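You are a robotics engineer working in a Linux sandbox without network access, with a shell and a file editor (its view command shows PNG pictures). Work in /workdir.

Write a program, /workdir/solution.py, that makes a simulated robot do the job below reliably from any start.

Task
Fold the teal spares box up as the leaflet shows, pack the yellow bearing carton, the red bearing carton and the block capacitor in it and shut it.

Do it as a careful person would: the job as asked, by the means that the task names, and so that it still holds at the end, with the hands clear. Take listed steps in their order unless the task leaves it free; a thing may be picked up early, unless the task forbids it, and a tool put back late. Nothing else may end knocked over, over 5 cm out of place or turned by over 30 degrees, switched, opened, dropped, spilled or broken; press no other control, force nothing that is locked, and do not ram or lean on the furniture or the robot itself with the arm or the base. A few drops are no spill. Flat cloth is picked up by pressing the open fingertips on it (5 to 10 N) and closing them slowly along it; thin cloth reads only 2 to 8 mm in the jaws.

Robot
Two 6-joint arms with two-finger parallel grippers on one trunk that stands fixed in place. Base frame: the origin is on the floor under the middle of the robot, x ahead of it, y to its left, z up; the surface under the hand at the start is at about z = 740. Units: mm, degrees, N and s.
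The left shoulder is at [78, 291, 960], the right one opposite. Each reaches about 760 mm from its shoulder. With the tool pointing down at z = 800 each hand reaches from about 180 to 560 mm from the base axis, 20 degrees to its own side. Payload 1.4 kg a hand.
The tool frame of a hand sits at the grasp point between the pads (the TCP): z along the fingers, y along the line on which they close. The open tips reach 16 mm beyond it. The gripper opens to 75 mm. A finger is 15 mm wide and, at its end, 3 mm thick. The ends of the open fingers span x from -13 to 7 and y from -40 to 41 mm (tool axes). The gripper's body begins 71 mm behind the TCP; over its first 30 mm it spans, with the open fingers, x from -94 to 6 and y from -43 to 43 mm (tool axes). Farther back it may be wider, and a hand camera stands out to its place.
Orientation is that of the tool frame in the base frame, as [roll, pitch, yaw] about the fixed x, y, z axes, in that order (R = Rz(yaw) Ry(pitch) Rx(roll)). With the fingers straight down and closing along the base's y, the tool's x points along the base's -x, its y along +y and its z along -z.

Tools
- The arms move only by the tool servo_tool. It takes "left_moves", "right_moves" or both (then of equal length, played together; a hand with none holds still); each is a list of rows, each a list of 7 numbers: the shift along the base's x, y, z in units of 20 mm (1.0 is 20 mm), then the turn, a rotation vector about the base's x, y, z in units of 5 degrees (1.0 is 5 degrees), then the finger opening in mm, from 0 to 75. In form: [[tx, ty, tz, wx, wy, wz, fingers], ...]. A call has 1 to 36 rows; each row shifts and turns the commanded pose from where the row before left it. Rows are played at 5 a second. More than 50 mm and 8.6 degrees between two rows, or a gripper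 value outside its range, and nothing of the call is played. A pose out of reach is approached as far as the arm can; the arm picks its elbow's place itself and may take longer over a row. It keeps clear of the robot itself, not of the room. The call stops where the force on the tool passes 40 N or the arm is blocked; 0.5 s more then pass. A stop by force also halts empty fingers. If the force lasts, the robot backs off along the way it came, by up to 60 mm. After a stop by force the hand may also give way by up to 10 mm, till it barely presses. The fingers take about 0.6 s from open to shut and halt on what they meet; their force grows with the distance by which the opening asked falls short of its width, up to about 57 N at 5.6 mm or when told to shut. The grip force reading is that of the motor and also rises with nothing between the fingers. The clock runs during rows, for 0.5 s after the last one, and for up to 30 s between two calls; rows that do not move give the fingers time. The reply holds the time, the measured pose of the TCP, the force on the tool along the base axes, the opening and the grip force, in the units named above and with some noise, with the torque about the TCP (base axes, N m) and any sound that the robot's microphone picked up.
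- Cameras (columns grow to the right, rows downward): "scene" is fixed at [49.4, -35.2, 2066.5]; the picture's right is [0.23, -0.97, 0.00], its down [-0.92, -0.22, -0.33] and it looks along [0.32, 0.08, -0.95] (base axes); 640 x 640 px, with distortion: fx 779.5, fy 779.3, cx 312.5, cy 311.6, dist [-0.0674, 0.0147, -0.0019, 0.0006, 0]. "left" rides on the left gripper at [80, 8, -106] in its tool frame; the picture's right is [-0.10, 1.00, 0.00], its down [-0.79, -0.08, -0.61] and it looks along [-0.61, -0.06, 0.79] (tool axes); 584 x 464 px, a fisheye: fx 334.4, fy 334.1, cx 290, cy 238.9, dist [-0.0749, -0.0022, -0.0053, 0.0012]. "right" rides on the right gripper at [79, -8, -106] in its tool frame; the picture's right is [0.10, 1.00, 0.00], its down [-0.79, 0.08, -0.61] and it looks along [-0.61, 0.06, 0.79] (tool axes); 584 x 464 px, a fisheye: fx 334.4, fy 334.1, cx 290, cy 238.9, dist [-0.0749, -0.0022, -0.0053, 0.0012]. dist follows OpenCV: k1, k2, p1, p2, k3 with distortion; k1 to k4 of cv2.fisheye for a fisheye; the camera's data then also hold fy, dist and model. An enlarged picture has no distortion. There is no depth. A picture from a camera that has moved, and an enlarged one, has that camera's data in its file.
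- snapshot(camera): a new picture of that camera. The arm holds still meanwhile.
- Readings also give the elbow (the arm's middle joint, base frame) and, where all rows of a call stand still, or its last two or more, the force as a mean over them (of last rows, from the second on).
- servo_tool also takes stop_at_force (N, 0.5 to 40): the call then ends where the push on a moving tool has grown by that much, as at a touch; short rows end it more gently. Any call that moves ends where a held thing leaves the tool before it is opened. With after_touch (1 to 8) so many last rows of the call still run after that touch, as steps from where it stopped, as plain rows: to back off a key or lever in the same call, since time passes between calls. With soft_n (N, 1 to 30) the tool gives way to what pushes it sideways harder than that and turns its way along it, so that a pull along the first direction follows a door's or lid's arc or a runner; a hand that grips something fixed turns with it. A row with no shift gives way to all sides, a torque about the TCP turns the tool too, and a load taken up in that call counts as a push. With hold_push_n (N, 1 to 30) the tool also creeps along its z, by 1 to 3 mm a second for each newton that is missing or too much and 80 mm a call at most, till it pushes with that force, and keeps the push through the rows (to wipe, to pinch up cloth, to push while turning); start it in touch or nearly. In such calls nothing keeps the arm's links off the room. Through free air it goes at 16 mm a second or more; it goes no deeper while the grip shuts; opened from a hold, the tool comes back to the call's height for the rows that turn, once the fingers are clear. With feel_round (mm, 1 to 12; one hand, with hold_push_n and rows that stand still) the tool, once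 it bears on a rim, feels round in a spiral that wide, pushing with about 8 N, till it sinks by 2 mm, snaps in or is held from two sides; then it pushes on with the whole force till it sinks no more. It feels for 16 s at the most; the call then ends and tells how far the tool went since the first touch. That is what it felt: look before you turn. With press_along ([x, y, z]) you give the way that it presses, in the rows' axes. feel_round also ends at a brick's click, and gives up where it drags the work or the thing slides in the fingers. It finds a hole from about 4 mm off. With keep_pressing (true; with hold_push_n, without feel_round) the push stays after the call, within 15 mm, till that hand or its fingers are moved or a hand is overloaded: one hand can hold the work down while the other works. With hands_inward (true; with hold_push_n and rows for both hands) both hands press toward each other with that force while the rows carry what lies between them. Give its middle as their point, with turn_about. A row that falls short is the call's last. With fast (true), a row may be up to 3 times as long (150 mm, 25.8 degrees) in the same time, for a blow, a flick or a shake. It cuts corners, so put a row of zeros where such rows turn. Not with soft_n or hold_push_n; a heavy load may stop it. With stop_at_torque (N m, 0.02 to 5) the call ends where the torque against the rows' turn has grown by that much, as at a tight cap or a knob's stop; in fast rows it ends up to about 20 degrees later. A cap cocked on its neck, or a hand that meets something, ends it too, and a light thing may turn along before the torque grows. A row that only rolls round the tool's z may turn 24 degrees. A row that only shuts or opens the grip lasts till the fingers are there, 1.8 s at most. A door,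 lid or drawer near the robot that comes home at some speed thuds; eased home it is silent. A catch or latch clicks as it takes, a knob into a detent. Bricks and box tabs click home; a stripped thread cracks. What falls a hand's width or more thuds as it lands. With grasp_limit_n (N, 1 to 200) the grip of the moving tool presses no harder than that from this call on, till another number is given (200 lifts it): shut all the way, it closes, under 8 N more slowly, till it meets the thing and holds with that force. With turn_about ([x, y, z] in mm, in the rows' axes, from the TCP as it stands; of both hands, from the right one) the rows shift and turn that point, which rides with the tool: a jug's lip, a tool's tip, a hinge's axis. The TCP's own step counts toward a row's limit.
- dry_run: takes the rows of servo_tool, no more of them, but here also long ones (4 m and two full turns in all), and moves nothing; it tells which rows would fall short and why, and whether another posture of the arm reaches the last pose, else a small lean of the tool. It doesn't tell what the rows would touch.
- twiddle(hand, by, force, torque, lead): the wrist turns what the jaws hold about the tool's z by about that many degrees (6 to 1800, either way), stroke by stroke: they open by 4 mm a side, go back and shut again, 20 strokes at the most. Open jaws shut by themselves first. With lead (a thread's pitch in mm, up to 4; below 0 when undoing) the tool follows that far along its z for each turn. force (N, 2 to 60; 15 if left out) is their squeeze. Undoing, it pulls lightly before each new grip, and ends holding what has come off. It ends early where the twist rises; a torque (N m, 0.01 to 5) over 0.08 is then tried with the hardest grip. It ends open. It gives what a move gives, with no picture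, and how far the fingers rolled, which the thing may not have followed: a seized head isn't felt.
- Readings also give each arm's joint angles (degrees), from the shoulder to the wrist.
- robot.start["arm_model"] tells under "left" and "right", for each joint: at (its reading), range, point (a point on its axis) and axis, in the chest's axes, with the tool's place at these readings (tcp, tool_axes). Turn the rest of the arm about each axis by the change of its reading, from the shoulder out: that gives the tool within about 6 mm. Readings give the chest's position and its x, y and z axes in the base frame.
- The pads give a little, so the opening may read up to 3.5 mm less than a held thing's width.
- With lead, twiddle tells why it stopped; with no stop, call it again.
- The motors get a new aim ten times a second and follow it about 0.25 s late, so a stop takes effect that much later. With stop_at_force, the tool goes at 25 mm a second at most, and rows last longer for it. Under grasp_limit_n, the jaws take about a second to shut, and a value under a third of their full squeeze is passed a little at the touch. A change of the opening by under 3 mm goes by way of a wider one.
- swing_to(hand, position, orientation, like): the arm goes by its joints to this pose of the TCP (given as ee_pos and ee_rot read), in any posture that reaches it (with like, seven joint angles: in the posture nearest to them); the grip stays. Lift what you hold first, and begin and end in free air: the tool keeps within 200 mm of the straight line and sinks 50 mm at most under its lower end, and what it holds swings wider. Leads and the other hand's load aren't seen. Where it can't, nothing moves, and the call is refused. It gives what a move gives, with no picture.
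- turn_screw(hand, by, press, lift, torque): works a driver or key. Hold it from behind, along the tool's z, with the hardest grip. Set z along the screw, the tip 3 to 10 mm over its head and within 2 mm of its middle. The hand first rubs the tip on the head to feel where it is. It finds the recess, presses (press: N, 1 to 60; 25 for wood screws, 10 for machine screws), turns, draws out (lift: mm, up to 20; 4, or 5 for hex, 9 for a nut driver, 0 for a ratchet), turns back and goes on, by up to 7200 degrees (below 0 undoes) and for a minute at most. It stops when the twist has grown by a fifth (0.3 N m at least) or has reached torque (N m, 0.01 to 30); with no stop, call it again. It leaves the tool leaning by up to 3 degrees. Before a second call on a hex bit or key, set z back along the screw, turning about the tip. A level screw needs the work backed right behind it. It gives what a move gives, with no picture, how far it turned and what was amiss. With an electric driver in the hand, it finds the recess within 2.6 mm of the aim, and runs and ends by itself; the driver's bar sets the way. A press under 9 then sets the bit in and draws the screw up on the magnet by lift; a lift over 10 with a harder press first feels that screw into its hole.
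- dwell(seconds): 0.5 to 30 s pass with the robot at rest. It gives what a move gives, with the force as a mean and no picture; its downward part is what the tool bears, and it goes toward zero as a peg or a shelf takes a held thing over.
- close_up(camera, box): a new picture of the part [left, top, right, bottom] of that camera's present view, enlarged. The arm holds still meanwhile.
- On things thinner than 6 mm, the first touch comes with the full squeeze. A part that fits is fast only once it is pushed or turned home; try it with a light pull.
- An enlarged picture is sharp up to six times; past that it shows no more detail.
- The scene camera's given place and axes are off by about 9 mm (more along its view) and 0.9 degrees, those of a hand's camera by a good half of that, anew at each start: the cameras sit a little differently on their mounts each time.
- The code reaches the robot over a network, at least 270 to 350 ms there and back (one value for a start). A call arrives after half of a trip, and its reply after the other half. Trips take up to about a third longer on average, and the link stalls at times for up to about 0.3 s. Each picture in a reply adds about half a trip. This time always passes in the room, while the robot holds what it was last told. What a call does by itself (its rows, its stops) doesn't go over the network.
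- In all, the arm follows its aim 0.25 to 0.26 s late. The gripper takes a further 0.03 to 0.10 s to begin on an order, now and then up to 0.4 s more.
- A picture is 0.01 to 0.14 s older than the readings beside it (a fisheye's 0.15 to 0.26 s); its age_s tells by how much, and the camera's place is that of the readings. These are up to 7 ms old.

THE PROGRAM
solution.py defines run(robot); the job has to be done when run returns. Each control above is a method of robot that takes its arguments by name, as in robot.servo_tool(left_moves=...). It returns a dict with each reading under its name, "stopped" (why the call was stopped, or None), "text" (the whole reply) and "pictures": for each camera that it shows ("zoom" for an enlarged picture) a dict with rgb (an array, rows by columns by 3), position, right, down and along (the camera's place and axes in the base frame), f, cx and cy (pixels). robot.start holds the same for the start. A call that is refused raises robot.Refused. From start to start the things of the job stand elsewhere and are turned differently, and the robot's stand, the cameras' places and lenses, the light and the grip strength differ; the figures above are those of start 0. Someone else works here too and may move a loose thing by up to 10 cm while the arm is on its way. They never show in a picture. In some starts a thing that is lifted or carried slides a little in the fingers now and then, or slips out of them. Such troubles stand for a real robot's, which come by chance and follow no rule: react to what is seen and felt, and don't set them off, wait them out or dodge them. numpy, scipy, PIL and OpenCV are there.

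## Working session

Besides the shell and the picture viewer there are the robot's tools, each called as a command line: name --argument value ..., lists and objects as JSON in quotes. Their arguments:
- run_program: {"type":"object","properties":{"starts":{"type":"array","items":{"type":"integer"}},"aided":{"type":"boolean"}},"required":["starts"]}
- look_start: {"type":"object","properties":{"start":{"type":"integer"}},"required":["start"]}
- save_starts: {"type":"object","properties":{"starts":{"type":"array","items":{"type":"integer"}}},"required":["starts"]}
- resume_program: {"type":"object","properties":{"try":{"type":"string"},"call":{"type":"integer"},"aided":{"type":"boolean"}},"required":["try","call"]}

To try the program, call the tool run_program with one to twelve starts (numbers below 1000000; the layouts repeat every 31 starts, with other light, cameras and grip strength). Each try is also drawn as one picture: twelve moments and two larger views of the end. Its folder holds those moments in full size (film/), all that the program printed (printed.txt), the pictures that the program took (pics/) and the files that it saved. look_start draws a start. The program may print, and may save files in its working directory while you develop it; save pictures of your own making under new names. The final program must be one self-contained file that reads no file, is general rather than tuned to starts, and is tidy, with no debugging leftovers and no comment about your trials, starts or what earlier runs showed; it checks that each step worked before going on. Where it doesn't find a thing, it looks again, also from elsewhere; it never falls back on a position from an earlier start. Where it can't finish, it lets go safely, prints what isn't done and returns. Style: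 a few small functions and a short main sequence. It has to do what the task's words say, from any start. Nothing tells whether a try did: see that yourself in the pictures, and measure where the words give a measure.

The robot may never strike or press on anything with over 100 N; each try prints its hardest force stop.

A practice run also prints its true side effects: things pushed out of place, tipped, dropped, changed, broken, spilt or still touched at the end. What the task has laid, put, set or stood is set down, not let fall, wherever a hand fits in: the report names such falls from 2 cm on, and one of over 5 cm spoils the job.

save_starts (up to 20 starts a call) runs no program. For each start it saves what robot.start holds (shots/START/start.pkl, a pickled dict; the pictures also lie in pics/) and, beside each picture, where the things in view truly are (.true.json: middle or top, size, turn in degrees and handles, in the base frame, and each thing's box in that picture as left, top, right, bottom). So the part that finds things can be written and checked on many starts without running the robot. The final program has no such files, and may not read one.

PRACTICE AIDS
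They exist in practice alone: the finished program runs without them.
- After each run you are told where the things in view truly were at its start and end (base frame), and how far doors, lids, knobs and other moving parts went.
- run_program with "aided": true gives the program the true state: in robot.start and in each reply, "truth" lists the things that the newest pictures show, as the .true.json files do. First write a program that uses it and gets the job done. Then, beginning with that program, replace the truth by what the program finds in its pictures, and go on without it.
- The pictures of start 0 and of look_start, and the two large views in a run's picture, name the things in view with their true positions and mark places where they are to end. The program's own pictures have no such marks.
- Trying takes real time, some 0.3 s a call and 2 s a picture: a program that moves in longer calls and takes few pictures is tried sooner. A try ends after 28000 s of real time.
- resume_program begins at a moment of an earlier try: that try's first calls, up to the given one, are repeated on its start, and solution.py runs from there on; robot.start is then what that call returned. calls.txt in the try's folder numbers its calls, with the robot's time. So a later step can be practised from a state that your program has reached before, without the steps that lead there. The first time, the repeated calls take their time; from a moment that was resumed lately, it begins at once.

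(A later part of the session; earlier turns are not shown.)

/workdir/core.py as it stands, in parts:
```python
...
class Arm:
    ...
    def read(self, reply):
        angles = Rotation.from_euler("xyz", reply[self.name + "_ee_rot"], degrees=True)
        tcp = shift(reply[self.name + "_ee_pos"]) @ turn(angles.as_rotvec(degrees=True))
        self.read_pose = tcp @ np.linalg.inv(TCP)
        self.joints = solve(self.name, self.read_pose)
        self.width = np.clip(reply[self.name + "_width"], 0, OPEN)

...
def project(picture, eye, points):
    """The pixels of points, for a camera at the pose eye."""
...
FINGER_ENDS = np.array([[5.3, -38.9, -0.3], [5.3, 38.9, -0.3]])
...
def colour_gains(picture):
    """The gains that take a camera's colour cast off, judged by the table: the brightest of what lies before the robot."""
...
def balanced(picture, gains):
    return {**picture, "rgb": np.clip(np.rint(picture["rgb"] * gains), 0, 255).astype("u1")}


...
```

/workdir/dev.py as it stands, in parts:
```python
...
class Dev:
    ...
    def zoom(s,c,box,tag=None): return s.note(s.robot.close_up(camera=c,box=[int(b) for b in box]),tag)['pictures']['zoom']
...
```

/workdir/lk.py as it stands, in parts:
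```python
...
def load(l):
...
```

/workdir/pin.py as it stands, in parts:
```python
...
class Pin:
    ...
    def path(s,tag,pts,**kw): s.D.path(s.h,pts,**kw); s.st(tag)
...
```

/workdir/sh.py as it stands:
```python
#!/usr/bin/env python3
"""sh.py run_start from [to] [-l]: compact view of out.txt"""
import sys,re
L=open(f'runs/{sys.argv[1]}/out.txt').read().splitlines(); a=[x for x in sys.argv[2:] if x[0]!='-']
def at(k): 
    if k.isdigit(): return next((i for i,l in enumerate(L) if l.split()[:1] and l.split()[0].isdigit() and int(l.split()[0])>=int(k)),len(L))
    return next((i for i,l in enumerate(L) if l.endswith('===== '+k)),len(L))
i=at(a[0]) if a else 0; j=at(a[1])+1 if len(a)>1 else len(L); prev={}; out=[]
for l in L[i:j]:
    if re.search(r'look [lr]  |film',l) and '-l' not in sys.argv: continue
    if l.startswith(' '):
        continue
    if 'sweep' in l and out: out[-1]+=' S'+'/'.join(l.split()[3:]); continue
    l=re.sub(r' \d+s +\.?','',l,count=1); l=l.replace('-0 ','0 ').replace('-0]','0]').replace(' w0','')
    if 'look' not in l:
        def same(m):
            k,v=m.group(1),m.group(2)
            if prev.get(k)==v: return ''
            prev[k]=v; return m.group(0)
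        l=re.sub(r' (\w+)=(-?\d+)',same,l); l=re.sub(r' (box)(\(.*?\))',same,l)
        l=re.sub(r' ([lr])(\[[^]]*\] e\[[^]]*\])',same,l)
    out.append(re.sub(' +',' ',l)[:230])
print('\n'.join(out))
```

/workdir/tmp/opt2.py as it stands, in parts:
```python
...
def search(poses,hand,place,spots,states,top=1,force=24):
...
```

```bash
cd /workdir; f(){ ./sh.py 041_start$1 $2 $3 | grep -v steer | sed -E 's/off \[[^]]*\] //; s/ (ls|lfe|lbe|lw|rs|rfe|rbe|rw|llw|rlw|wt|iw|fw)=[0-9]+//g; s/ w62 F\[[^]]*\]//' | cut -c1-170; echo; }; f 128 364 378;  f 128 417 436; f 130 305 321; f 130 358 376
```

```text
364 l[141 -1 5] e[1 -1 3] F[0 0 -20] box(354,88,0,-80,t0) lf=8 
365look r 144 0.0 [2] [361.2 84.9 -81.6] flap=8
366 r[303 -1 8] e[-1 -1 -1] l[139 0 5] e[0 -1 3] F[0 0 -20] box(354,88,1,-80,t0) 
367 r[304 0 2] e[0 0 2] F[0 0 -2] F[0 0 -20] 
368 r[290 2 11] e[-4 2 3] F[-15 0 0] l[141 -1 6] e[2 -2 3] F[8 0 -20] lf=21 
369 r[287 1 19] e[-4 1 3] F[-17 0 -1] F[8 0 -20] lf=33  S11/18/1.0
370 r[284 1 24] e[0 1 -2] F[-8 0 -1] l[141 0 6] e[2 -1 3] F[4 0 -20] lf=41  S29/26/0.8
371 r[278 1 29] e[-1 1 0] F[-7 0 -1] F[4 0 -20] lf=53  S37/38/0.9
372 r[273 1 33] e[1 1 0] F[-5 0 -1] l[141 0 6] e[2 -1 4] F[3 0 -20] lf=62  S49/47/0.8
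373 r[263 0 37] e[1 0 2] F[-4 0 -1] l[141 1 6] e[2 -1 3] F[2 0 -20] lf=77  S58/57/0.8
374 r[258 0 37] e[0 0 4] F[-4 0 -1] l[141 0 6] e[2 -1 4] F[2 0 -20] lf=85  S62/61/0.8
375 r[256 1 37] e[-2 1 4] F[-4 0 -1] l[140 1 6] e[1 0 3] F[2 0 -20] lf=88 
376 r[324 2 69] e[2 2 -1] l[139 1 6] e[0 0 3] F[0 0 -20] lf=45 
377 l[139 -1 63] e[0 -2 -2] 
378look r 155 0.1 [9 50] [360.7 84.6 -81.7] flap=45

417 r[281 -2 70] e[0 -2 -2] w40 l[-70 -1 76] e[-2 -1 -2] w40 box(354,88,0,-80,t0) lf=45 
418look l 199 1.8 [24] [359.3 84.9 -81.9] flap=45
419 l[-69 -2 26] e[-1 -2 -1] w40 
420 l[-68 -2 26] e[0 -2 0] w9 F[0 0 -4] box(357,86,1,-78,t0) 
421look r 255 0.4 [20] [361.5 82.0 -80.3] flap=45
422 r[267 -1 17] e[3 -1 1] w40 l[-71 -1 26] e[1 -1 0] w9 F[0 0 -4] box(356,87,1,-79,t0) 
423 r[261 -2 16] e[-4 -2 0] w2 w9 F[0 0 -4] box(356,87,0,-79,t0) lf=52 
424 r[213 -2 134] w2 F[0 0 2] l[-71 -1 26] w9 F[0 0 -4] box(356,87,2,-79,t1) lf=50 lid=12 
425 r[213 -2 134] e[-1 -2 0] w2 F[0 0 2] w9 F[0 0 -4] 
426 r[253 -1 64] e[-2 -1 -1] w2 l[-70 -1 26] e[1 -1 0] w9 F[0 0 -4] box(357,86,1,-79,t0) lf=53 lid=2 
427 r[270 0 106] e[-1 0 -1] w44 l[-71 0 26] e[1 -1 0] w9 F[0 0 -4] lf=45 
428 r[232 -3 32] e[-1 -3 -2] w70 w9 F[0 0 -4] box(356,86,1,-79,t0) 
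429 r[195 -3 64] e[-8 -3 2] w70 F[-4 0 0] l[-69 -1 26] e[2 -1 -1] w9 F[2 0 -4] box(356,87,1,-79,t0) lid=4 lf=46  S10/12/1.0
430 r[180 -3 96] e[-7 -3 1] w70 F[-3 0 0] l[-70 -1 26] e[2 -1 -1] w9 F[1 0 -4] lf=45 lid=8  S22/23/0.9
431 r[163 -3 122] e[-3 -3 -1] w70 F[-2 0 0] l[-70 -1 26] e[1 -2 0] w8 F[1 0 -4] lid=11  S33/33/0.8
432 r[141 -2 144] e[-3 -2 -1] w70 F[-1 0 1] l[-70 -1 26] e[1 -1 0] w8 F[1 0 -4]  S43/44/0.8
433 r[114 -1 162] e[0 -1 -2] w70 F[-1 0 1] l[-71 -1 26] e[1 -1 -1] w8 F[1 0 -4]  S54/54/0.8
434 r[84 -1 176] e[-1 -1 -1] w70 F[-1 0 0] l[-71 -1 26] e[0 -2 -1] w8 F[1 0 -4] box(356,87,1,-79,t1)  S64/64/0.8
435 r[54 0 181] e[-1 0 -2] w70 F[-1 0 0] w8 F[1 0 -4] box(355,87,1,-79,t1)  S74/74/0.8
436 r[31 0 183] e[-1 0 -2] w70 F[-1 0 0] l[-71 -1 26] e[1 -2 0] w8 F[1 0 -4] lid=10 

305 r[262 -1 58] e[1 -1 -2] w75 box(366,89,1,-81,t0) lf=10 
306 r[306 0 60] e[2 0 -2] l[141 2 64] e[1 2 0] 
307look l 138 0.1 [5] [357.9 81.6 -82.6] flap=9
308 l[141 1 11] e[1 1 -1] 
309 l[142 1 5] e[2 1 3] F[0 0 -20] 
310look r 149 0.0 [1] [357.6 80.9 -82.7] flap=9
311 r[306 0 7] e[2 0 -2] l[141 3 5] e[1 2 3] F[0 0 -20] 
312 r[306 1 1] e[2 1 1] F[0 0 -2] F[0 0 -20] 
313 r[290 1 12] e[-4 1 3] F[-15 0 0] l[142 2 6] e[3 1 3] F[8 0 -20] lf=25 
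314 r[284 1 22] e[-8 1 6] F[-17 0 -1] F[8 0 -20] lf=43  S11/25/1.0
315 r[278 1 29] e[-2 1 0] F[-7 0 -1] F[3 0 -20] lf=56  S36/39/0.8
316 r[269 2 34] e[-2 2 0] F[-5 0 -1] l[141 1 5] e[2 1 3] F[3 0 -20] lf=70  S50/52/0.8
317 r[256 1 35] e[-2 1 1] F[-4 0 -1] l[142 2 5] e[2 1 3] F[2 0 -20] lf=90  S62/62/0.8
318 r[256 1 35] e[-2 1 2] F[-4 0 -1] l[142 2 6] e[2 1 3] F[2 0 -20] 
319 r[323 0 68] e[1 0 -2] l[140 3 5] e[1 2 3] F[0 0 -20] lf=47 
320 l[141 5 64] e[1 2 -1] 
321look r 157 0.1 [6] [357.4 80.5 -82.7] flap=47

358 r[282 2 71] e[1 2 -1] w40 l[-65 3 78] e[3 3 0] w40 box(367,89,0,-82,t0) lf=47 
359look l 140 1.5 [23] [357.4 82.2 -83.2] flap=46
360 l[-66 3 27] e[2 3 1] w40 
361 l[-66 4 27] e[2 4 0] w8 F[0 0 -4] box(369,85,1,-81,t0) 
362look r 264 0.4 [24 24 15] [365.7 73.0 -82.6] flap=48
363 r[265 1 16] e[1 1 0] w40 l[-76 -2 27] e[2 4 0] w8 F[0 0 -4] 
364 r[262 0 15] e[-2 0 -1] w2 w9 F[0 0 -4] lf=55 
365 r[212 0 134] w2 F[0 0 2] l[-76 -2 27] w9 F[0 0 -4] box(369,85,1,-81,t1) lf=53 lid=12 
366 r[212 0 134] e[-1 0 -1] w2 F[0 0 2] w9 F[0 0 -4] 
367 r[254 0 64] e[-1 0 -1] w2 w9 F[0 0 -4] box(369,85,1,-81,t0) lf=55 lid=2 
368 r[269 1 107] e[0 1 -1] w44 l[-76 -3 27] e[2 4 0] w8 F[0 0 -4] box(369,85,0,-81,t0) lf=47 
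369 r[234 0 34] e[1 0 -1] w70 w8 F[0 0 -4] 
370 r[197 -1 63] e[-6 -1 1] w70 F[-4 0 0] l[-75 -3 27] e[3 4 0] w8 F[2 0 -4] box(369,85,1,-81,t0) lid=4  S10/11/1.0
371 r[182 -1 95] e[-7 -1 2] w70 F[-3 0 0] w8 F[1 0 -4] lid=8  S21/23/0.9
372 r[162 -1 125] e[-4 -1 1] w70 F[-2 0 0] l[-76 -3 27] e[3 4 0] w8 F[1 0 -4] lid=10  S33/34/0.8
373 r[141 0 146] e[0 0 -1] w70 F[-1 0 1] w8 F[1 0 -4] lid=11  S44/44/0.8
374 r[115 1 163] e[0 1 -1] w70 F[-1 0 1] w8 F[1 0 -4]  S54/54/0.8
375 r[86 1 176] e[0 1 -1] w70 F[-1 0 0] w8 F[1 0 -4]  S64/64/0.8
376 r[55 1 182] e[1 1 -1] w70 F[-1 0 0] l[-76 -2 27] e[2 4 0] w8 F[1 0 -4] 
```

```bash
cd /workdir; for s in 124 125 126 127 129 131 132 134 135; do ./sh.py 041_start$s right_wing flap | grep -v look | tail -9 | head -7 | sed -E 's/ l\[[^]]*\] e\[[^]]*\]//; s/ F\[[-0-9]* 0 -20\]//; s/box\([^)]*\)//; s/ e\[[^]]*\]//' | cut -c1-70 | tr '\n' '|'; echo; done
```

```text
331  |333 r[303 -1 8]  |334 r[303 -1 1] F[0 0 -2] |335 r[288 -2 17] F[-15 0 0] lf=36 |336 r[244 -1 34] F[-17 0 -1] lf=116  S11/62/1.0|337 r[245 1 35] F[-4 0 -1] lf=109 |338 r[321 -1 69] lf=65 |
346  |348 r[301 3 10]  rlw=94 |349 r[302 1 1] F[0 0 -2] |350 r[285 0 19] F[-15 0 0] lf=41 |351 r[238 1 36] F[-17 0 -1] lf=121  S11/62/1.0|352 r[244 3 37] F[-4 0 -1] lf=110 |353 r[320 2 71] lf=68 |
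321 |323 r[302 1 9] |324 r[304 2 1] F[0 0 -2] |325 r[286 2 16] F[-15 0 0] lf=36 |326 r[243 3 33] F[-17 0 -1] lf=114  S11/62/1.0|327 r[245 3 35] F[-4 0 -1] lf=106 |328 r[319 2 69] lf=65 |
343  |345 r[303 2 9] |346 r[303 1 1] F[0 0 -2] |347 r[287 2 16] F[-15 0 0] lf=33 |348 r[248 2 33] F[-17 0 -1] lf=105  S11/62/1.0|349 r[246 4 37] F[-4 0 -1] |350 r[320 2 71] lf=64 |
345 |347 r[304 0 9] |348 r[303 0 1] F[0 0 -2] |349 r[289 0 14] F[-15 0 0] lf=32 |350 r[245 1 33] F[-17 0 -1] lf=114  S11/62/1.0|351 r[245 2 36] F[-4 0 -1] lf=109 |352 r[320 1 69] lf=65 |
308  |310 r[304 2 9] |311 r[304 2 1] F[0 0 -2]  |312 r[289 2 15] F[-15 0 0] lf=32 |313 r[259 2 32] F[-17 0 -1] lf=89  S11/62/1.0|314 r[248 1 34] F[-4 0 -1] lf=104 |315 r[321 3 71] lf=64 |
331  |333 r[305 0 8] |334 r[304 0 2] F[0 0 -2] |335 r[289 0 15] F[-15 0 0] lf=32 |336 r[252 0 32] F[-17 0 -1] lf=101  S11/62/1.0|337 r[246 1 35] F[-4 0 -1] lf=107 |338 r[320 0 69] lf=64 |
297 |299 r[303 1 9] |300 r[303 0 1] F[0 0 -2] |301 r[288 1 13] F[-15 0 0] lf=29 |302 r[260 1 31] F[-17 0 -1] lf=83  S11/60/1.0|303 r[246 3 35] F[-4 0 -1] lf=104 |304 r[319 0 70] lf=63 |
322  |324 r[304 -3 6] |325 r[304 -3 1] F[0 0 -2] |326 r[290 -4 15] F[-15 0 0] lf=36 |327 r[249 -4 31] F[-17 0 -1] lf=111  S11/62/1.0|328 r[245 -2 34] F[-4 0 -1] lf=110 |329 r[321 -2 69] lf=67 |
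```

```bash
cd /workdir; f(){ ./sh.py 041_start$1 $2 $3 | grep -v steer | sed -E 's/off \[[^]]*\] //' | cut -c1-230; echo; }; f 125 110 135;  f 127 107 118;  f 129 55 61
```

```text
110 l[2 91 4] e[2 -1 2] w75 F[0 0 -18] box(364,-30,0,-26,t0) rs=85 rbe=-6 rfe=-6 
110felt [1.1 -1.4 1.9] [0.3 -0.3 -0.2]
111 l[1 89 4] e[0 -2 0] w75 F[0 0 -23] 
112 l[2 89 4] e[0 0 0] w70 F[0 -1 -23] box(364,-29,0,-26,t0) 
113 l[1 74 14] e[-1 -12 -2] w43 F[0 -6 -25] 
114 l[0 90 57] e[0 2 -3] w75 
115 l[1 137 61] e[1 1 -1] r[0 -31 66] e[0 -1 1] 
116look r 102 0.2 [17] [363.5 -30.9 -26.0] rs=85 rfe=-8 rbe=-6
117 r[-1 -31 12] e[-1 -1 0] 
118 r[-2 -33 4] e[-2 -3 1] F[0 0 -20] 
119look l 95 0.2 [5] [363.9 -29.7 -25.8] rs=85 rfe=-10 rbe=-6
120 l[2 135 8] e[2 -1 -1] r[-1 -34 4] e[-1 -2 2] F[0 0 -20] 
121 l[2 135 2] e[2 -1 2] F[0 0 -2] F[0 0 -20] 
122 l[2 123 8] e[2 -3 -3] F[0 -13 0] r[-1 -31 6] e[-1 0 3] F[0 7 -20] ls=7 
123 l[3 121 15] e[3 -1 -5] F[0 -14 -1] r[-1 -31 5] e[-1 0 3] F[0 7 -20] ls=15  S11/6/1.0
124 l[2 121 17] e[2 1 -7] F[0 -15 -2] F[0 7 -20] ls=17  S17/8/1.1
125 l[-1 87 25] e[-1 -31 0] F[0 -16 -2] r[-1 -32 5] e[-1 0 3] F[0 8 -20] ls=5  S19/60/1.4
126 l[3 55 41] e[3 -18 2] F[0 -4 -1] r[-1 -31 6] e[-1 0 3] F[0 2 -20]  S71/86/0.8
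127 l[1 37 24] e[1 -13 -3] F[0 -3 -2] F[0 1 -20]  S97/101/0.8
128 l[-3 21 7] F[0 -7 -11] r[-1 -30 6] F[0 4 -20] 
129 l[-3 21 7] F[0 -7 -11] r[-1 -30 6] F[0 4 -20] 
130 l[-3 21 7] e[-3 -26 -18] F[0 -7 -11] r[-1 -30 6] e[-1 1 3] F[0 4 -20] 
131 l[1 98 68] e[1 0 -2] r[-1 -33 4] e[-1 -2 2] F[0 0 -20] 
132 r[-1 -32 67] e[0 1 3] 
133look l 131 0.2 [14 0] [364.3 -29.9 -25.9] lfe=-5 rs=85 rfe=-9 rbe=-7
133AGAIN
134 l[2 92 59] e[2 0 -2] w75 r[82 -248 147] e[-1 1 2] w75 
135look l 148 0.3 [7] [364.5 -30.7 -26.0] lfe=-5 rs=85 rfe=-9 rbe=-7

107 l[-2 90 4] e[0 1 0] w72 F[0 -1 -23] box(365,-20,0,-24,t0) rs=86 rfe=-9 rbe=-8 
108 l[-3 78 15] e[-1 -8 -1] w51 F[0 -6 -25] box(365,-19,0,-24,t0) 
109 l[-3 87 59] e[-3 -1 -1] w75 box(365,-19,1,-24,t0) 
110 l[-1 136 61] e[-1 1 -1] r[0 -31 65] e[0 -1 0] 
111look r 107 0.1 [11] [361.9 -28.0 -25.3] rs=85 rfe=-10 rbe=-8
112 r[-1 -30 12] e[-1 0 0] 
113 r[-2 -29 5] e[-2 1 2] F[0 0 -20] box(365,-19,0,-24,t0) 
114look l 93 0.0 [2] [361.7 -26.4 -25.2] rs=86 rfe=-11 rbe=-8
115 l[0 134 9] e[0 -2 0] r[-2 -30 5] e[-2 2 2] F[0 0 -20] 
116 l[0 135 1] e[0 -1 1] F[0 0 -2] F[0 0 -20] 
117 l[0 124 10] e[0 -1 -2] F[0 -13 0] r[-1 -29 5] e[-2 2 2] F[0 7 -20] ls=9 
118 l[0 123 15] e[0 1 -4] F[0 -14 -1] r[-1 -30 5] e[-2 2 2] F[0 7 -20] ls=16 

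55 r[-1 -92 59] e[-1 0 -1] w75 l[-305 199 144] e[-3 0 -1] w74 box(398,-55,0,-45,t0) 
56look r 172 0.6 [16] [393.0 -66.1 -46.4] 
57 r[0 -92 9] e[0 0 -1] w75 
58 r[0 -91 2] e[0 0 1] w75 F[0 0 -18] 
58felt [0.2 0.5 0.8] [-0.0 0.3 -0.1]
59 r[-1 -94 1] e[-1 -2 -1] w75 F[0 0 -23] 
60 r[-3 -84 7] e[-3 5 5] w72 F[0 1 -23] box(399,-52,0,-46,t0) stopped in row 1 (right hand): the force on the tool passed its limit at 40 N (the readings are from after the stop); the commanded pose is now the me 
60TROUBLE a move was stopped: stopped in row 1 (right hand): the force on the tool passed its limit at 40 N (the readings are from after the stop); the commanded pose is now the measured one (172, 0.6, [16])
```

```bash
cd /workdir; f(){ ./sh.py 041_start$1 $2 $3 | grep -v steer | sed -E 's/off \[[^]]*\] //; s/ (ls|lfe|lbe|rs|rfe|wt|iw|fw)=[0-9]+//g' | cut -c1-260; echo; }; f 133 222 237;  f 133 272 300; f 132 267 275; f 124 276 286
```

```text
222look r 97 0.0 [7] [358.9 85.8 -82.8] rbe=86
223 r[199 82 11] e[-1 -1 1] w67 box(353,84,1,-83,t0) rbe=86 
224 r[198 84 7] e[-2 0 6] w67 F[0 0 -18] 
224felt [0.1 2.1 5.9] [0.4 -0.0 0.0]
225 r[198 84 8] e[0 0 1] w67 F[0 0 -23] 
226 r[198 81 7] e[0 0 0] w63 F[0 -1 -23] 
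227 r[198 77 16] e[0 -1 -2] w48 F[0 -6 -25] box(353,84,1,-84,t0) llw=12 
228 r[199 78 58] e[-1 -1 -1] w75 
229 r[201 122 65] e[1 0 -1] l[201 -28 64] e[1 2 -1] 
230look l 105 0.0 [10] [359.4 83.9 -83.0] lw=11 rbe=85
231 l[201 -28 11] e[1 2 -1] 
232 l[203 -29 6] e[3 1 3] F[0 0 -20] 
233look r 128 0.0 [5] [358.6 85.8 -83.2] lw=11 rbe=86
234 r[201 123 14] e[1 0 1] l[205 -27 6] e[2 1 4] F[0 0 -20] 
235 r[200 122 9] e[0 -1 6] F[0 0 -2] F[0 0 -20] 
236 r[200 125 20] e[0 12 8] F[0 -14 0] l[210 -26 12] e[8 3 10] F[0 7 -20] box(353,83,1,-84,t0) stopped in row 11 (right hand): the arm was blocked (hand on something outside); the commanded pose is now the measured one 
236TROUBLE a move was stopped: stopped in row 11 (right hand): the arm was blocked (hand on something outside); the commanded pose is now the measured one (128, 0.0, [5])

272look r 139 0.0 [2] [350.0 89.0 -88.2] lw=97 rbe=87
272===== left_wing
272drag left side left 90 0 68.5
273 l[-1 76 75] e[-1 0 0] w50 box(341,86,1,-88,t0) llw=98 rbe=86 
274 r[380 -32 144] e[2 0 -1] w75 
275look l 169 0.9 [19] [348.8 90.2 -87.8] lw=97 rbe=87
276 l[0 75 26] e[0 -1 0] w50 
277 l[-1 76 24] e[-1 -1 -2] w2 box(340,86,1,-88,t0) 
278 l[-3 89 25] e[-1 2 -1] w2 box(354,79,1,-83,t0) 
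279 l[-2 76 74] e[-2 0 -1] w40 
280look l 208 0.6 [8] [362.2 83.8 -82.1] lw=97 rbe=87
281 r[198 -85 60] e[-2 -2 -1] w67 l[-209 -3 147] e[-1 1 2] w75 
282look r 109 0.0 [1] [362.0 83.2 -82.5] lw=97 rbe=87
283 r[199 -85 9] e[-1 -2 -2] w67 
284 r[200 -86 5] e[0 -2 3] w67 F[0 0 -18] 
284felt [-2.2 -0.7 3.4] [-0.3 0.4 0.1]
285 r[199 -87 6] e[-1 -2 0] w67 F[0 0 -23] 
286 r[200 -82 6] e[-1 1 1] w58 F[0 1 -23] 
287 r[200 -70 15] e[0 10 -1] w34 F[0 6 -25] 
288 r[199 -81 58] e[-1 -1 -1] w75 
289 r[200 -125 64] e[0 -2 -1] l[201 10 68] e[1 0 3] 
290look l 94 0.0 [11] [359.8 83.2 -82.3] lw=97 rbe=87
291 l[200 9 11] e[0 -1 -1] 
292 l[201 9 7] e[1 -1 4] F[0 0 -20] 
293look r 136 0.0 [6] [362.2 85.1 -82.5] lw=97 rbe=86
294 r[200 -126 9] e[0 -3 -3] l[202 8 7] e[1 0 5] F[0 0 -20] 
295 r[201 -126 6] e[1 -4 3] F[0 0 -2] F[0 0 -20] 
296 r[202 -32 41] e[2 81 29] F[0 14 0] l[202 7 7] e[0 -1 4] F[0 -7 -20] box(356,79,1,-83,t0) 
297 r[205 -29 45] e[5 81 26] F[0 15 -1] l[202 7 8] e[1 -1 5] F[0 -8 -20]  S11/100/1.0
297TROUBLE a finger slipped off a panel (136, 0.0, [6])
299 l[203 5 85] e[0 -2 0] w12 r[206 -29 84] e[2 0 -1] w12 box(356,80,1,-83,t0) 
300look r 111 0.0 [4] [363.8 86.6 -82.1] lw=97 rbe=86

267look r 143 0.0 [1] [356.8 83.0 -82.8] lw=96 rbe=88
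267===== left_wing
268 l[-209 0 146] e[-1 0 1] w75 box(336,93,1,-81,t0) llw=97 
269 r[200 -85 63] e[0 -1 1] w67 rbe=88 
270look r 112 0.0 [1] [357.1 84.2 -82.8] lw=96 rbe=88
271 r[200 -85 11] e[0 -2 0] w67 
272 r[200 -83 4] e[0 0 2] w67 F[0 0 -18] 
272felt [-0.1 0.1 1.9] [0.1 -0.2 0.0]
273 r[201 -86 3] e[1 -2 0] w67 F[0 0 -23] box(336,92,1,-81,t0) 
274 r[194 -78 8] e[-6 3 4] w64 F[0 1 -23] box(336,93,1,-81,t0) stopped in row 1 (right hand): the force on the tool passed its limit at 40 N (the readings are from after the stop); the commanded pose is now the me 
274TROUBLE a move was stopped: stopped in row 1 (right hand): the force on the tool passed its limit at 40 N (the readings are from after the stop); the commanded pose is now the measured one (112, 0.0, [1])

276 r[200 -119 65] e[0 4 -1] l[201 8 63] e[1 -2 -1] box(365,83,1,-82,t0) rlw=4 llw=94 rbe=88 
277look l 93 0.0 [5] [360.0 84.4 -81.3] lw=93 rbe=89 rw=5
278 l[201 9 10] e[1 -1 -2] 
279 l[203 8 5] e[3 -2 2] F[0 0 -20] 
280look r 135 0.0 [2] [361.0 84.7 -81.6] lw=93 rbe=87 rw=4
281 r[199 -120 11] e[-1 2 -2] l[203 8 5] e[3 -3 3] F[0 0 -20] 
282 r[199 -121 5] e[-1 1 2] F[0 0 -2] F[0 0 -20] 
283 r[200 -114 11] e[0 -1 0] F[0 14 0] l[205 5 6] e[5 -5 3] F[0 -7 -20] box(366,83,1,-82,t0) rlw=12 
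284 r[201 -112 17] e[1 -2 -1] F[0 15 -1] l[204 5 5] e[4 -5 3] F[0 -8 -20] rlw=21  S11/8/1.0
285 r[200 -125 20] e[0 -17 -3] F[0 14 -2] l[211 11 13] e[11 1 10] F[0 -7 -20] box(366,82,1,-82,t0) rlw=7 stopped in row 2 (right hand): the arm was blocked (hand on something outside); the commanded pose is now the measured one 
285TROUBLE a move was stopped: stopped in row 2 (right hand): the arm was blocked (hand on something outside); the commanded pose is now the measured one (135, 0.0, [2])
```

```bash
cd /workdir; cat > tmp/nips.py <<'E'
import sys,glob,re,pickle,numpy as np
sys.path.insert(0,'/workdir')
rows=[]
for d in sorted(glob.glob(f'runs/{sys.argv[1]}_start*')):
    L=open(d+'/out.txt').read().splitlines(); looks,moves=pickle.load(open(d+'/log.pkl','rb'))
    F={(m[0],m[1][0]):m[-1] for m in moves}
    for i,l in enumerate(L):
        if 'felt' in l:
            step=next((x.split()[-1] for x in L[i:] if '=====' in x or 'GAVE' in x),'?')
            n=int(l.split()[0]); h=L[i-1].split()[3][0]
            key={'right_side':'rs','left_side':'ls','front_wall':'iw','left_wing':'llw','right_wing':'rlw','flap':'lf'}.get(step,'rlw')
            w=[re.search(r' w(\d+)',x) for x in L[i+1:i+4]]; a=[re.search(r' %s=(-?\d+)'%key,x) for x in L[i+3:i+5]]
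            rows.append((key,d[-3:],n,l.split('felt')[1].split(']')[0].split()[-1],l.split('] ')[1],'w',[x and int(x[1]) for x in w[1:]],'a',[x and int(x[1]) for x in a],'F',[round(float(np.linalg.norm(F[n+k,h]))) if (n+k,h) in F else None for k in range(4)],'STOP' if any('stopped' in x for x in L[i:i+4]) else ''))
for r in sorted(rows): print(*[str(x).replace(', ',' ').replace('None','-') for x in r])
E
python3 tmp/nips.py 041
```

```text
iw 124 192 -1.0 [-0.1 -0.2 -0.1] w [69 57] a [35 12] F [19 23 23 24] 
iw 125 229 0.4 [0.3 0.1 0.0] w [69 57] a [33 11] F [17 21 23 24] 
iw 126 203 1.3 [0.1 0.0 0.1] w [67 56] a [34 12] F [21 23 21 26] 
iw 127 225 0.8 [0.0 0.1 0.1] w [69 58] a [33 11] F [20 23 24 29] 
iw 128 184 1.7 [-0.2 -0.0 -0.2] w [70 55] a [30 10] F [16 20 22 21] 
iw 129 227 1.3 [0.5 0.2 -0.0] w [68 49] a [34 13] F [21 25 21 21] 
iw 130 191 0.9 [-0.1 0.0 0.0] w [69 47] a [31 12] F [19 22 22 20] 
iw 131 190 1.2 [-0.3 -0.3 0.2] w [68 57] a [32 10] F [19 19 21 26] 
iw 132 192 1.7 [-0.0 -0.1 -0.1] w [68 58] a [35 12] F [21 22 22 25] 
iw 133 176 1.2 [0.0 0.2 -0.4] w [69 54] a [33 11] F [19 22 21 21] 
iw 134 180 1.0 [0.2 -0.0 0.1] w [70 58] a [32 10] F [19 23 23 25] 
iw 135 203 0.8 [-0.1 0.3 0.2] w [68 57] a [33 11] F [21 24 24 26] 
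lf 124 323 1.8 [0.0 -0.1 0.3] w [63 59] a [34 12] F [20 23 22 25] 
lf 125 338 2.0 [0.4 0.1 0.1] w [65 60] a [36 13] F [18 21 21 22] 
lf 126 313 1.0 [0.1 0.1 0.3] w [62 59] a [35 13] F [20 22 20 24] 
lf 127 335 1.4 [-0.0 0.2 0.2] w [61 58] a [33 11] F [18 21 20 24] 
lf 128 356 2.3 [0.1 0.2 0.2] w [62 52] a [8 8] F [21 20 21 23] 
lf 129 337 0.7 [0.2 -0.0 0.3] w [63 59] a [34 12] F [19 22 23 24] 
lf 130 301 -0.1 [0.2 0.0 0.1] w [64 58] a [31 10] F [18 22 22 26] 
lf 131 300 1.3 [-0.0 -0.1 0.4] w [61 59] a [32 11] F [20 22 21 24] 
lf 132 323 2.8 [-0.1 0.0 0.1] w [62 59] a [34 12] F [22 23 23 24] 
lf 134 289 0.5 [0.0 0.1 -0.1] w [65 59] a [32 11] F [18 22 22 23] 
lf 135 314 2.6 [0.0 -0.1 0.3] w [64 60] a [35 13] F [20 21 21 25] 
llw 124 239 1.7 [0.1 -0.0 0.2] w [57 42] a [9 9] F [22 23 23 14] 
llw 125 277 2.4 [0.3 0.0 -0.2] w [60 41] a [9 9] F [19 24 21 13] 
llw 126 251 1.2 [0.2 -0.1 0.2] w [60 43] a [10 10] F [18 24 21 14] 
llw 127 273 1.1 [0.4 0.2 0.1] w [59 10] a [9 9] F [19 23 20 15] 
llw 128 231 2.1 [0.1 0.2 -0.0] w [60 46] a [10 10] F [20 23 21 14] 
llw 128 253 2.5 [0.3 0.1 0.1] w [61 49] a [33 17] F [19 21 21 15] 
llw 129 275 0.5 [0.1 -0.1 0.1] w [60 43] a [10 10] F [19 21 21 16] 
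llw 130 238 -0.5 [0.0 0.3 -0.2] w [53 32] a [8 8] F [18 25 21 16] 
llw 131 239 1.9 [0.1 0.2 -0.0] w [60 29] a [8 8] F [19 21 21 11] 
llw 132 239 3.3 [0.3 -0.1 -0.2] w [63 48] a [10 10] F [20 21 21 14] 
llw 133 224 5.9 [0.4 -0.0 0.0] w [63 48] a [12 12] F [21 22 21 14] 
llw 133 245 4.5 [0.2 0.0 0.1] w [62 42] a [32 19] F [23 22 21 13] 
llw 134 227 0.6 [0.3 0.2 -0.1] w [60 32] a [10 10] F [19 23 21 14] 
llw 135 251 2.9 [-0.1 0.1 0.0] w [63 48] a [11 11] F [22 22 22 14] 
ls 124 97 0.3 [-0.1 -0.2 -0.1] w [73 67] a [29 8] F [18 22 22 23] 
ls 125 110 1.9 [0.3 -0.3 -0.2] w [70 43] a [- -] F [19 22 22 22] 
ls 125 137 1.5 [0.3 -0.4 0.0] w [68 63] a [34 12] F [19 23 23 25] 
ls 126 110 2.3 [0.1 0.1 -0.1] w [70 67] a [29 9] F [20 23 23 24] 
ls 127 105 2.1 [0.3 0.1 -0.0] w [72 51] a [- -] F [19 22 21 23] 
ls 127 132 1.8 [0.4 -0.3 0.1] w [73 66] a [33 11] F [19 22 21 24] 
ls 128 91 2.4 [-0.0 -0.1 -0.1] w [66 64] a [29 9] F [20 23 21 24] 
ls 129 108 2.1 [0.4 -0.1 -0.3] w [72 36] a [- -] F [20 22 22 25] 
ls 129 136 1.6 [0.4 -0.2 -0.1] w [68 64] a [38 14] F [20 22 22 24] 
ls 130 99 1.6 [0.0 -0.1 0.0] w [71 67] a [30 9] F [19 23 22 24] 
ls 131 96 2.4 [-0.4 -0.1 -0.3] w [70 66] a [30 9] F [19 23 21 25] 
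ls 132 100 3.7 [0.0 -0.4 -0.2] w [71 68] a [31 10] F [19 22 22 25] 
ls 133 82 2.7 [0.2 -0.5 -0.2] w [71 68] a [30 10] F [20 21 21 24] 
ls 134 86 1.8 [0.1 -0.3 0.0] w [71 68] a [30 9] F [19 22 21 24] 
ls 135 84 2.3 [0.3 -0.2 0.0] w [73 50] a [- -] F [20 22 21 20] 
ls 135 110 2.1 [0.3 -0.0 0.2] w [69 66] a [34 11] F [19 22 22 25] 
rlw 124 271 1.6 [0.0 -0.2 -0.4] w [63 41] a [4 4] F [21 24 25 22] 
rlw 124 294 2.2 [0.0 -0.3 -0.0] w [59 54] a [38 15] F [20 18 21 24] 
rlw 125 310 1.4 [-0.0 -0.3 -0.3] w [60 52] a [32 11] F [18 21 22 21] 
rlw 126 284 1.4 [-0.0 -0.4 -0.0] w [61 58] a [34 12] F [22 21 22 23] 
rlw 127 306 1.4 [-0.1 -0.1 0.0] w [60 56] a [33 11] F [17 19 21 23] 
rlw 128 286 2.0 [-0.7 -0.0 0.3] w [- -] a [- -] F [25 24 - 2] 
rlw 128 303 2.3 [-0.3 0.5 0.2] w [64 -] a [- -] F [22 19 2 -] STOP
rlw 128 314 1.3 [-0.4 -0.1 -0.2] w [64 -] a [- -] F [21 20 1 -] STOP
rlw 128 325 1.9 [-0.5 0.3 0.2] w [59 56] a [32 11] F [21 18 21 26] 
rlw 129 307 0.7 [-0.2 -0.2 -0.0] w [60 56] a [33 12] F [20 17 24 22] 
rlw 130 271 0.3 [-0.3 0.0 -0.3] w [60 56] a [33 12] F [20 25 24 24] 
rlw 131 272 1.1 [-0.2 -0.0 0.2] w [58 50] a [31 11] F [20 22 22 24] 
rlw 132 272 1.9 [0.1 -0.2 0.0] w [64 -] a [- -] F [21 20 2 -] STOP
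rlw 132 283 1.8 [-0.1 0.1 0.2] w [64 -] a [- -] F [23 19 2 -] STOP
rlw 132 294 1.3 [-0.1 -0.3 -0.2] w [60 56] a [33 12] F [22 22 23 26] 
rlw 133 284 3.4 [-0.3 0.4 0.1] w [58 34] a [- -] F [25 21 23 22] 
rlw 133 304 3.5 [-0.2 0.1 0.1] w [58 34] a [- -] F [25 23 23 24] 
rlw 133 324 4.1 [-0.1 -0.4 0.2] w [59 34] a [- -] F [25 20 21 20] 
rlw 133 345 3.6 [-0.1 -0.2 -0.0] w [65 48] a [2 2] F [25 22 25 26] 
rlw 134 260 0.8 [-0.4 -0.0 -0.4] w [60 55] a [32 11] F [18 20 23 24] 
rlw 135 283 1.1 [-0.2 -0.4 0.1] w [58 55] a [31 10] F [22 23 23 26] 
rs 124 58 2.3 [0.1 0.0 -0.2] w [69 66] a [30 10] F [21 22 22 23] 
rs 125 71 1.9 [0.2 0.1 -0.2] w [64 57] a [28 9] F [20 21 22 21] 
rs 126 71 1.8 [0.2 0.0 0.1] w [69 67] a [30 10] F [17 20 21 23] 
rs 127 66 0.9 [0.2 -0.1 0.2] w [70 66] a [31 10] F [18 20 22 23] 
rs 128 51 2.2 [0.0 0.2 -0.1] w [67 64] a [30 9] F [20 19 21 24] 
rs 129 58 0.8 [-0.0 0.3 -0.1] w [72 -] a [- -] F [20 23 1 -] STOP
rs 129 69 1.0 [0.1 0.2 0.0] w [70 67] a [30 10] F [19 22 23 24] 
rs 130 60 -0.5 [-0.2 0.0 -0.1] w [69 66] a [30 10] F [17 20 20 23] 
rs 131 57 1.0 [-0.1 0.0 0.3] w [66 54] a [27 9] F [20 23 21 22] 
rs 132 61 1.0 [0.1 -0.2 -0.1] w [69 66] a [30 9] F [20 21 23 24] 
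rs 133 40 5.1 [-0.1 0.6 0.0] w [69 64] a [28 9] F [22 21 23 24] 
rs 134 45 1.1 [-0.0 0.3 -0.1] w [63 59] a [28 8] F [19 21 21 23] 
rs 135 45 1.3 [-0.0 0.0 -0.2] w [68 66] a [30 10] F [22 23 24 25] 
```

```bash
cd /workdir; for s in $(seq 124 135); do echo $s $(grep mount runs/041_start$s/out.txt | cut -d' ' -f4-9) felt $(grep felt runs/041_start$s/out.txt | sed -E 's/.*felt \[[^ ]* [^ ]* ([^]]*)\].*/\1/' | tr '\n' ' '); done; ls runs/041_start133/pics | head -20; cat mont.py
```

```text
124 left [-4.0 1.1 -2.1] (0, 0) right [3.4 1.9 0.5] (0, 0) felt 2.3 0.3 -1.0 1.7 1.6 2.2 1.8
125 left [-0.7 5.0 -3.0] (0, 0) right [-2.0 -2.8 3.9] (0, 0) felt 1.9 1.9 1.5 0.4 2.4 1.4 2.0
126 left [5.6 2.8 -1.6] (0, 0) right [3.3 1.6 -0.0] (0, 0) felt 1.8 2.3 1.3 1.2 1.4 1.0
127 left [-7.5 -3.4 1.6] (0, 0) right [-0.3 3.3 6.5] (0, 0) felt 0.9 2.1 1.8 0.8 1.1 1.4 1.4
128 left [-6.1 7.1 1.8] (0, 0) right [3.7 -4.5 2.7] (0, 0) felt 2.2 2.4 1.7 2.1 2.5 2.0 2.3 1.3 1.9 2.3
129 left [1.0 0.1 -0.8] (0, 0) right [4.7 3.0 3.3] (0, 0) felt 0.8 1.0 2.1 1.6 1.3 0.5 0.7 0.7
130 left [-4.6 -2.6 3.4] (0, 0) right [4.6 1.9 -1.7] (0, 0) felt -0.5 1.6 0.9 -0.5 0.3 -0.1
131 left [-0.2 1.8 0.8] (0, 0) right [-0.7 4.9 2.6] (0, 0) felt 1.0 2.4 1.2 1.9 1.1 1.3
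132 left [3.1 -3.5 -7.5] (0, 0) right [-0.1 -0.8 -2.6] (0, 0) felt 1.0 3.7 1.7 3.3 1.9 1.8 1.3 2.8
133 left [-2.8 3.5 1.8] (0, 0) right [-4.8 -1.6 -2.4] (0, 0) felt 5.1 2.7 1.2 5.9 4.5 3.4 3.5 4.1 3.6
134 left [-4.9 -7.2 3.5] (0, 0) right [3.2 -3.1 -5.2] (0, 0) felt 1.1 1.8 1.0 0.6 0.8 0.5
135 left [-10.8 -3.6 10.2] (0, 0) right [-9.8 1.1 4.6] (0, 0) felt 1.3 2.3 2.1 0.8 2.9 1.1 2.6
000_left.json
000_left.png
000_right.json
000_right.png
000_scene.json
000_scene.png
005_zoom.json
005_zoom.png
006_left.json
006_left.png
010_zoom.json
010_zoom.png
011_right.json
011_right.png
012_left.json
012_left.png
013_left.json
013_left.png
014_right.json
014_right.png
#!/usr/bin/env python3
import cv2,sys,numpy as np,os
# usage: mont.py cols width [-g gain] files...
a=sys.argv[1:]; cols=int(a[0]); W=int(a[1]); a=a[2:]; g=1
if a[0]=='-g': g=float(a[1]); a=a[2:]
ims=[]; os.system("rm -f /workdir/tmp/a.png"); a=[f for f in a if os.path.exists(f) or print("missing",f)]
for f in a:
    i=cv2.imread(f); i=cv2.resize(i,(W,int(W*i.shape[0]/i.shape[1])),interpolation=cv2.INTER_AREA)
    if g!=1: i=(255*(i/255.)**(1/g)).astype('u1')
    cv2.putText(i,os.path.basename(f)[:-4],(3,14),0,0.5,(0,255,255),1,cv2.LINE_AA); ims.append(i)
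H=max(i.shape[0] for i in ims)
ims=[cv2.copyMakeBorder(i,0,H-i.shape[0],0,0,0) for i in ims]
while len(ims)%cols: ims.append(ims[0]*0)
cv2.imwrite('/workdir/tmp/a.png',np.vstack([np.hstack(ims[k:k+cols]) for k in range(0,len(ims),cols)]))
```

```bash
cd /workdir; cat > tmp/mnt.py <<'E'
import sys,glob,json,cv2,numpy as np
sys.path.insert(0,'/workdir')
from core import *
ims=[]
for s in sys.argv[1:]:
    d=f'runs/041_start{s}/pics/'
    z=sorted(glob.glob(d+'*zoom.png'))[1]
    pic=json.load(open(z[:-3]+'json')); pic['rgb']=cv2.imread(z)[...,::-1].copy()
    st=json.load(open(d+'000_right.json')); st['rgb']=cv2.imread(d+'000_right.png')[...,::-1].copy()
    pic=balanced(pic,colour_gains(st))
    import pickle
    looks,_=pickle.load(open(f'runs/041_start{s}/log.pkl','rb')); lk=[l for l in looks if l['hand']=='right'][0]
    px=project(pic,lk['mount']@lk['lens'],FINGER_ENDS); p0=project(pic,lk['lens'],FINGER_ENDS)
    print(s,pic['rgb'].shape,pic['f'],px.round(1).ravel(),p0.round(1).ravel(),np.degrees(cv2.Rodrigues(lk['mount'][:3,:3])[0].ravel()).round(2))
    for p in px:
        k=5; M=np.array([[1/k,0,p[0]-30],[0,1/k,p[1]-25]])
        im=cv2.warpAffine(pic['rgb'][...,::-1],M,(60*k,60*k),flags=cv2.INTER_CUBIC|cv2.WARP_INVERSE_MAP)
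        im=(255*(im/255.)**0.6).astype('u1')
        cv2.drawMarker(im,(30*k,25*k),(0,0,255),0,14,1); cv2.putText(im,s,(3,14),0,0.5,(0,255,255),1); ims.append(im)
cv2.imwrite('tmp/a.png',np.vstack([np.hstack(ims[i:i+4]) for i in range(0,len(ims),4)]))
E
python3 tmp/mnt.py 133 130 132 126
```

```text
133 (584, 584, 3) 474.6 [157.4 206.8 418.4 225.3] [151.8 223.  411.  244.6] [-0.39 -0.08  0.73]
130 (584, 584, 3) 474.6 [147.3 229.9 399.3 253.8] [151.3 221.5 410.4 243.5] [ 0.31  0.05 -0.55]
132 (584, 584, 3) 474.6 [154.2 216.7 410.1 239.5] [149.6 221.5 409.3 243.4] [ 0.11 -0.02 -0.17]
126 (584, 584, 3) 474.6 [146.  232.  402.4 252.1] [150.6 222.6 410.1 243.9] [-0.09  0.04  0.1 ]
```

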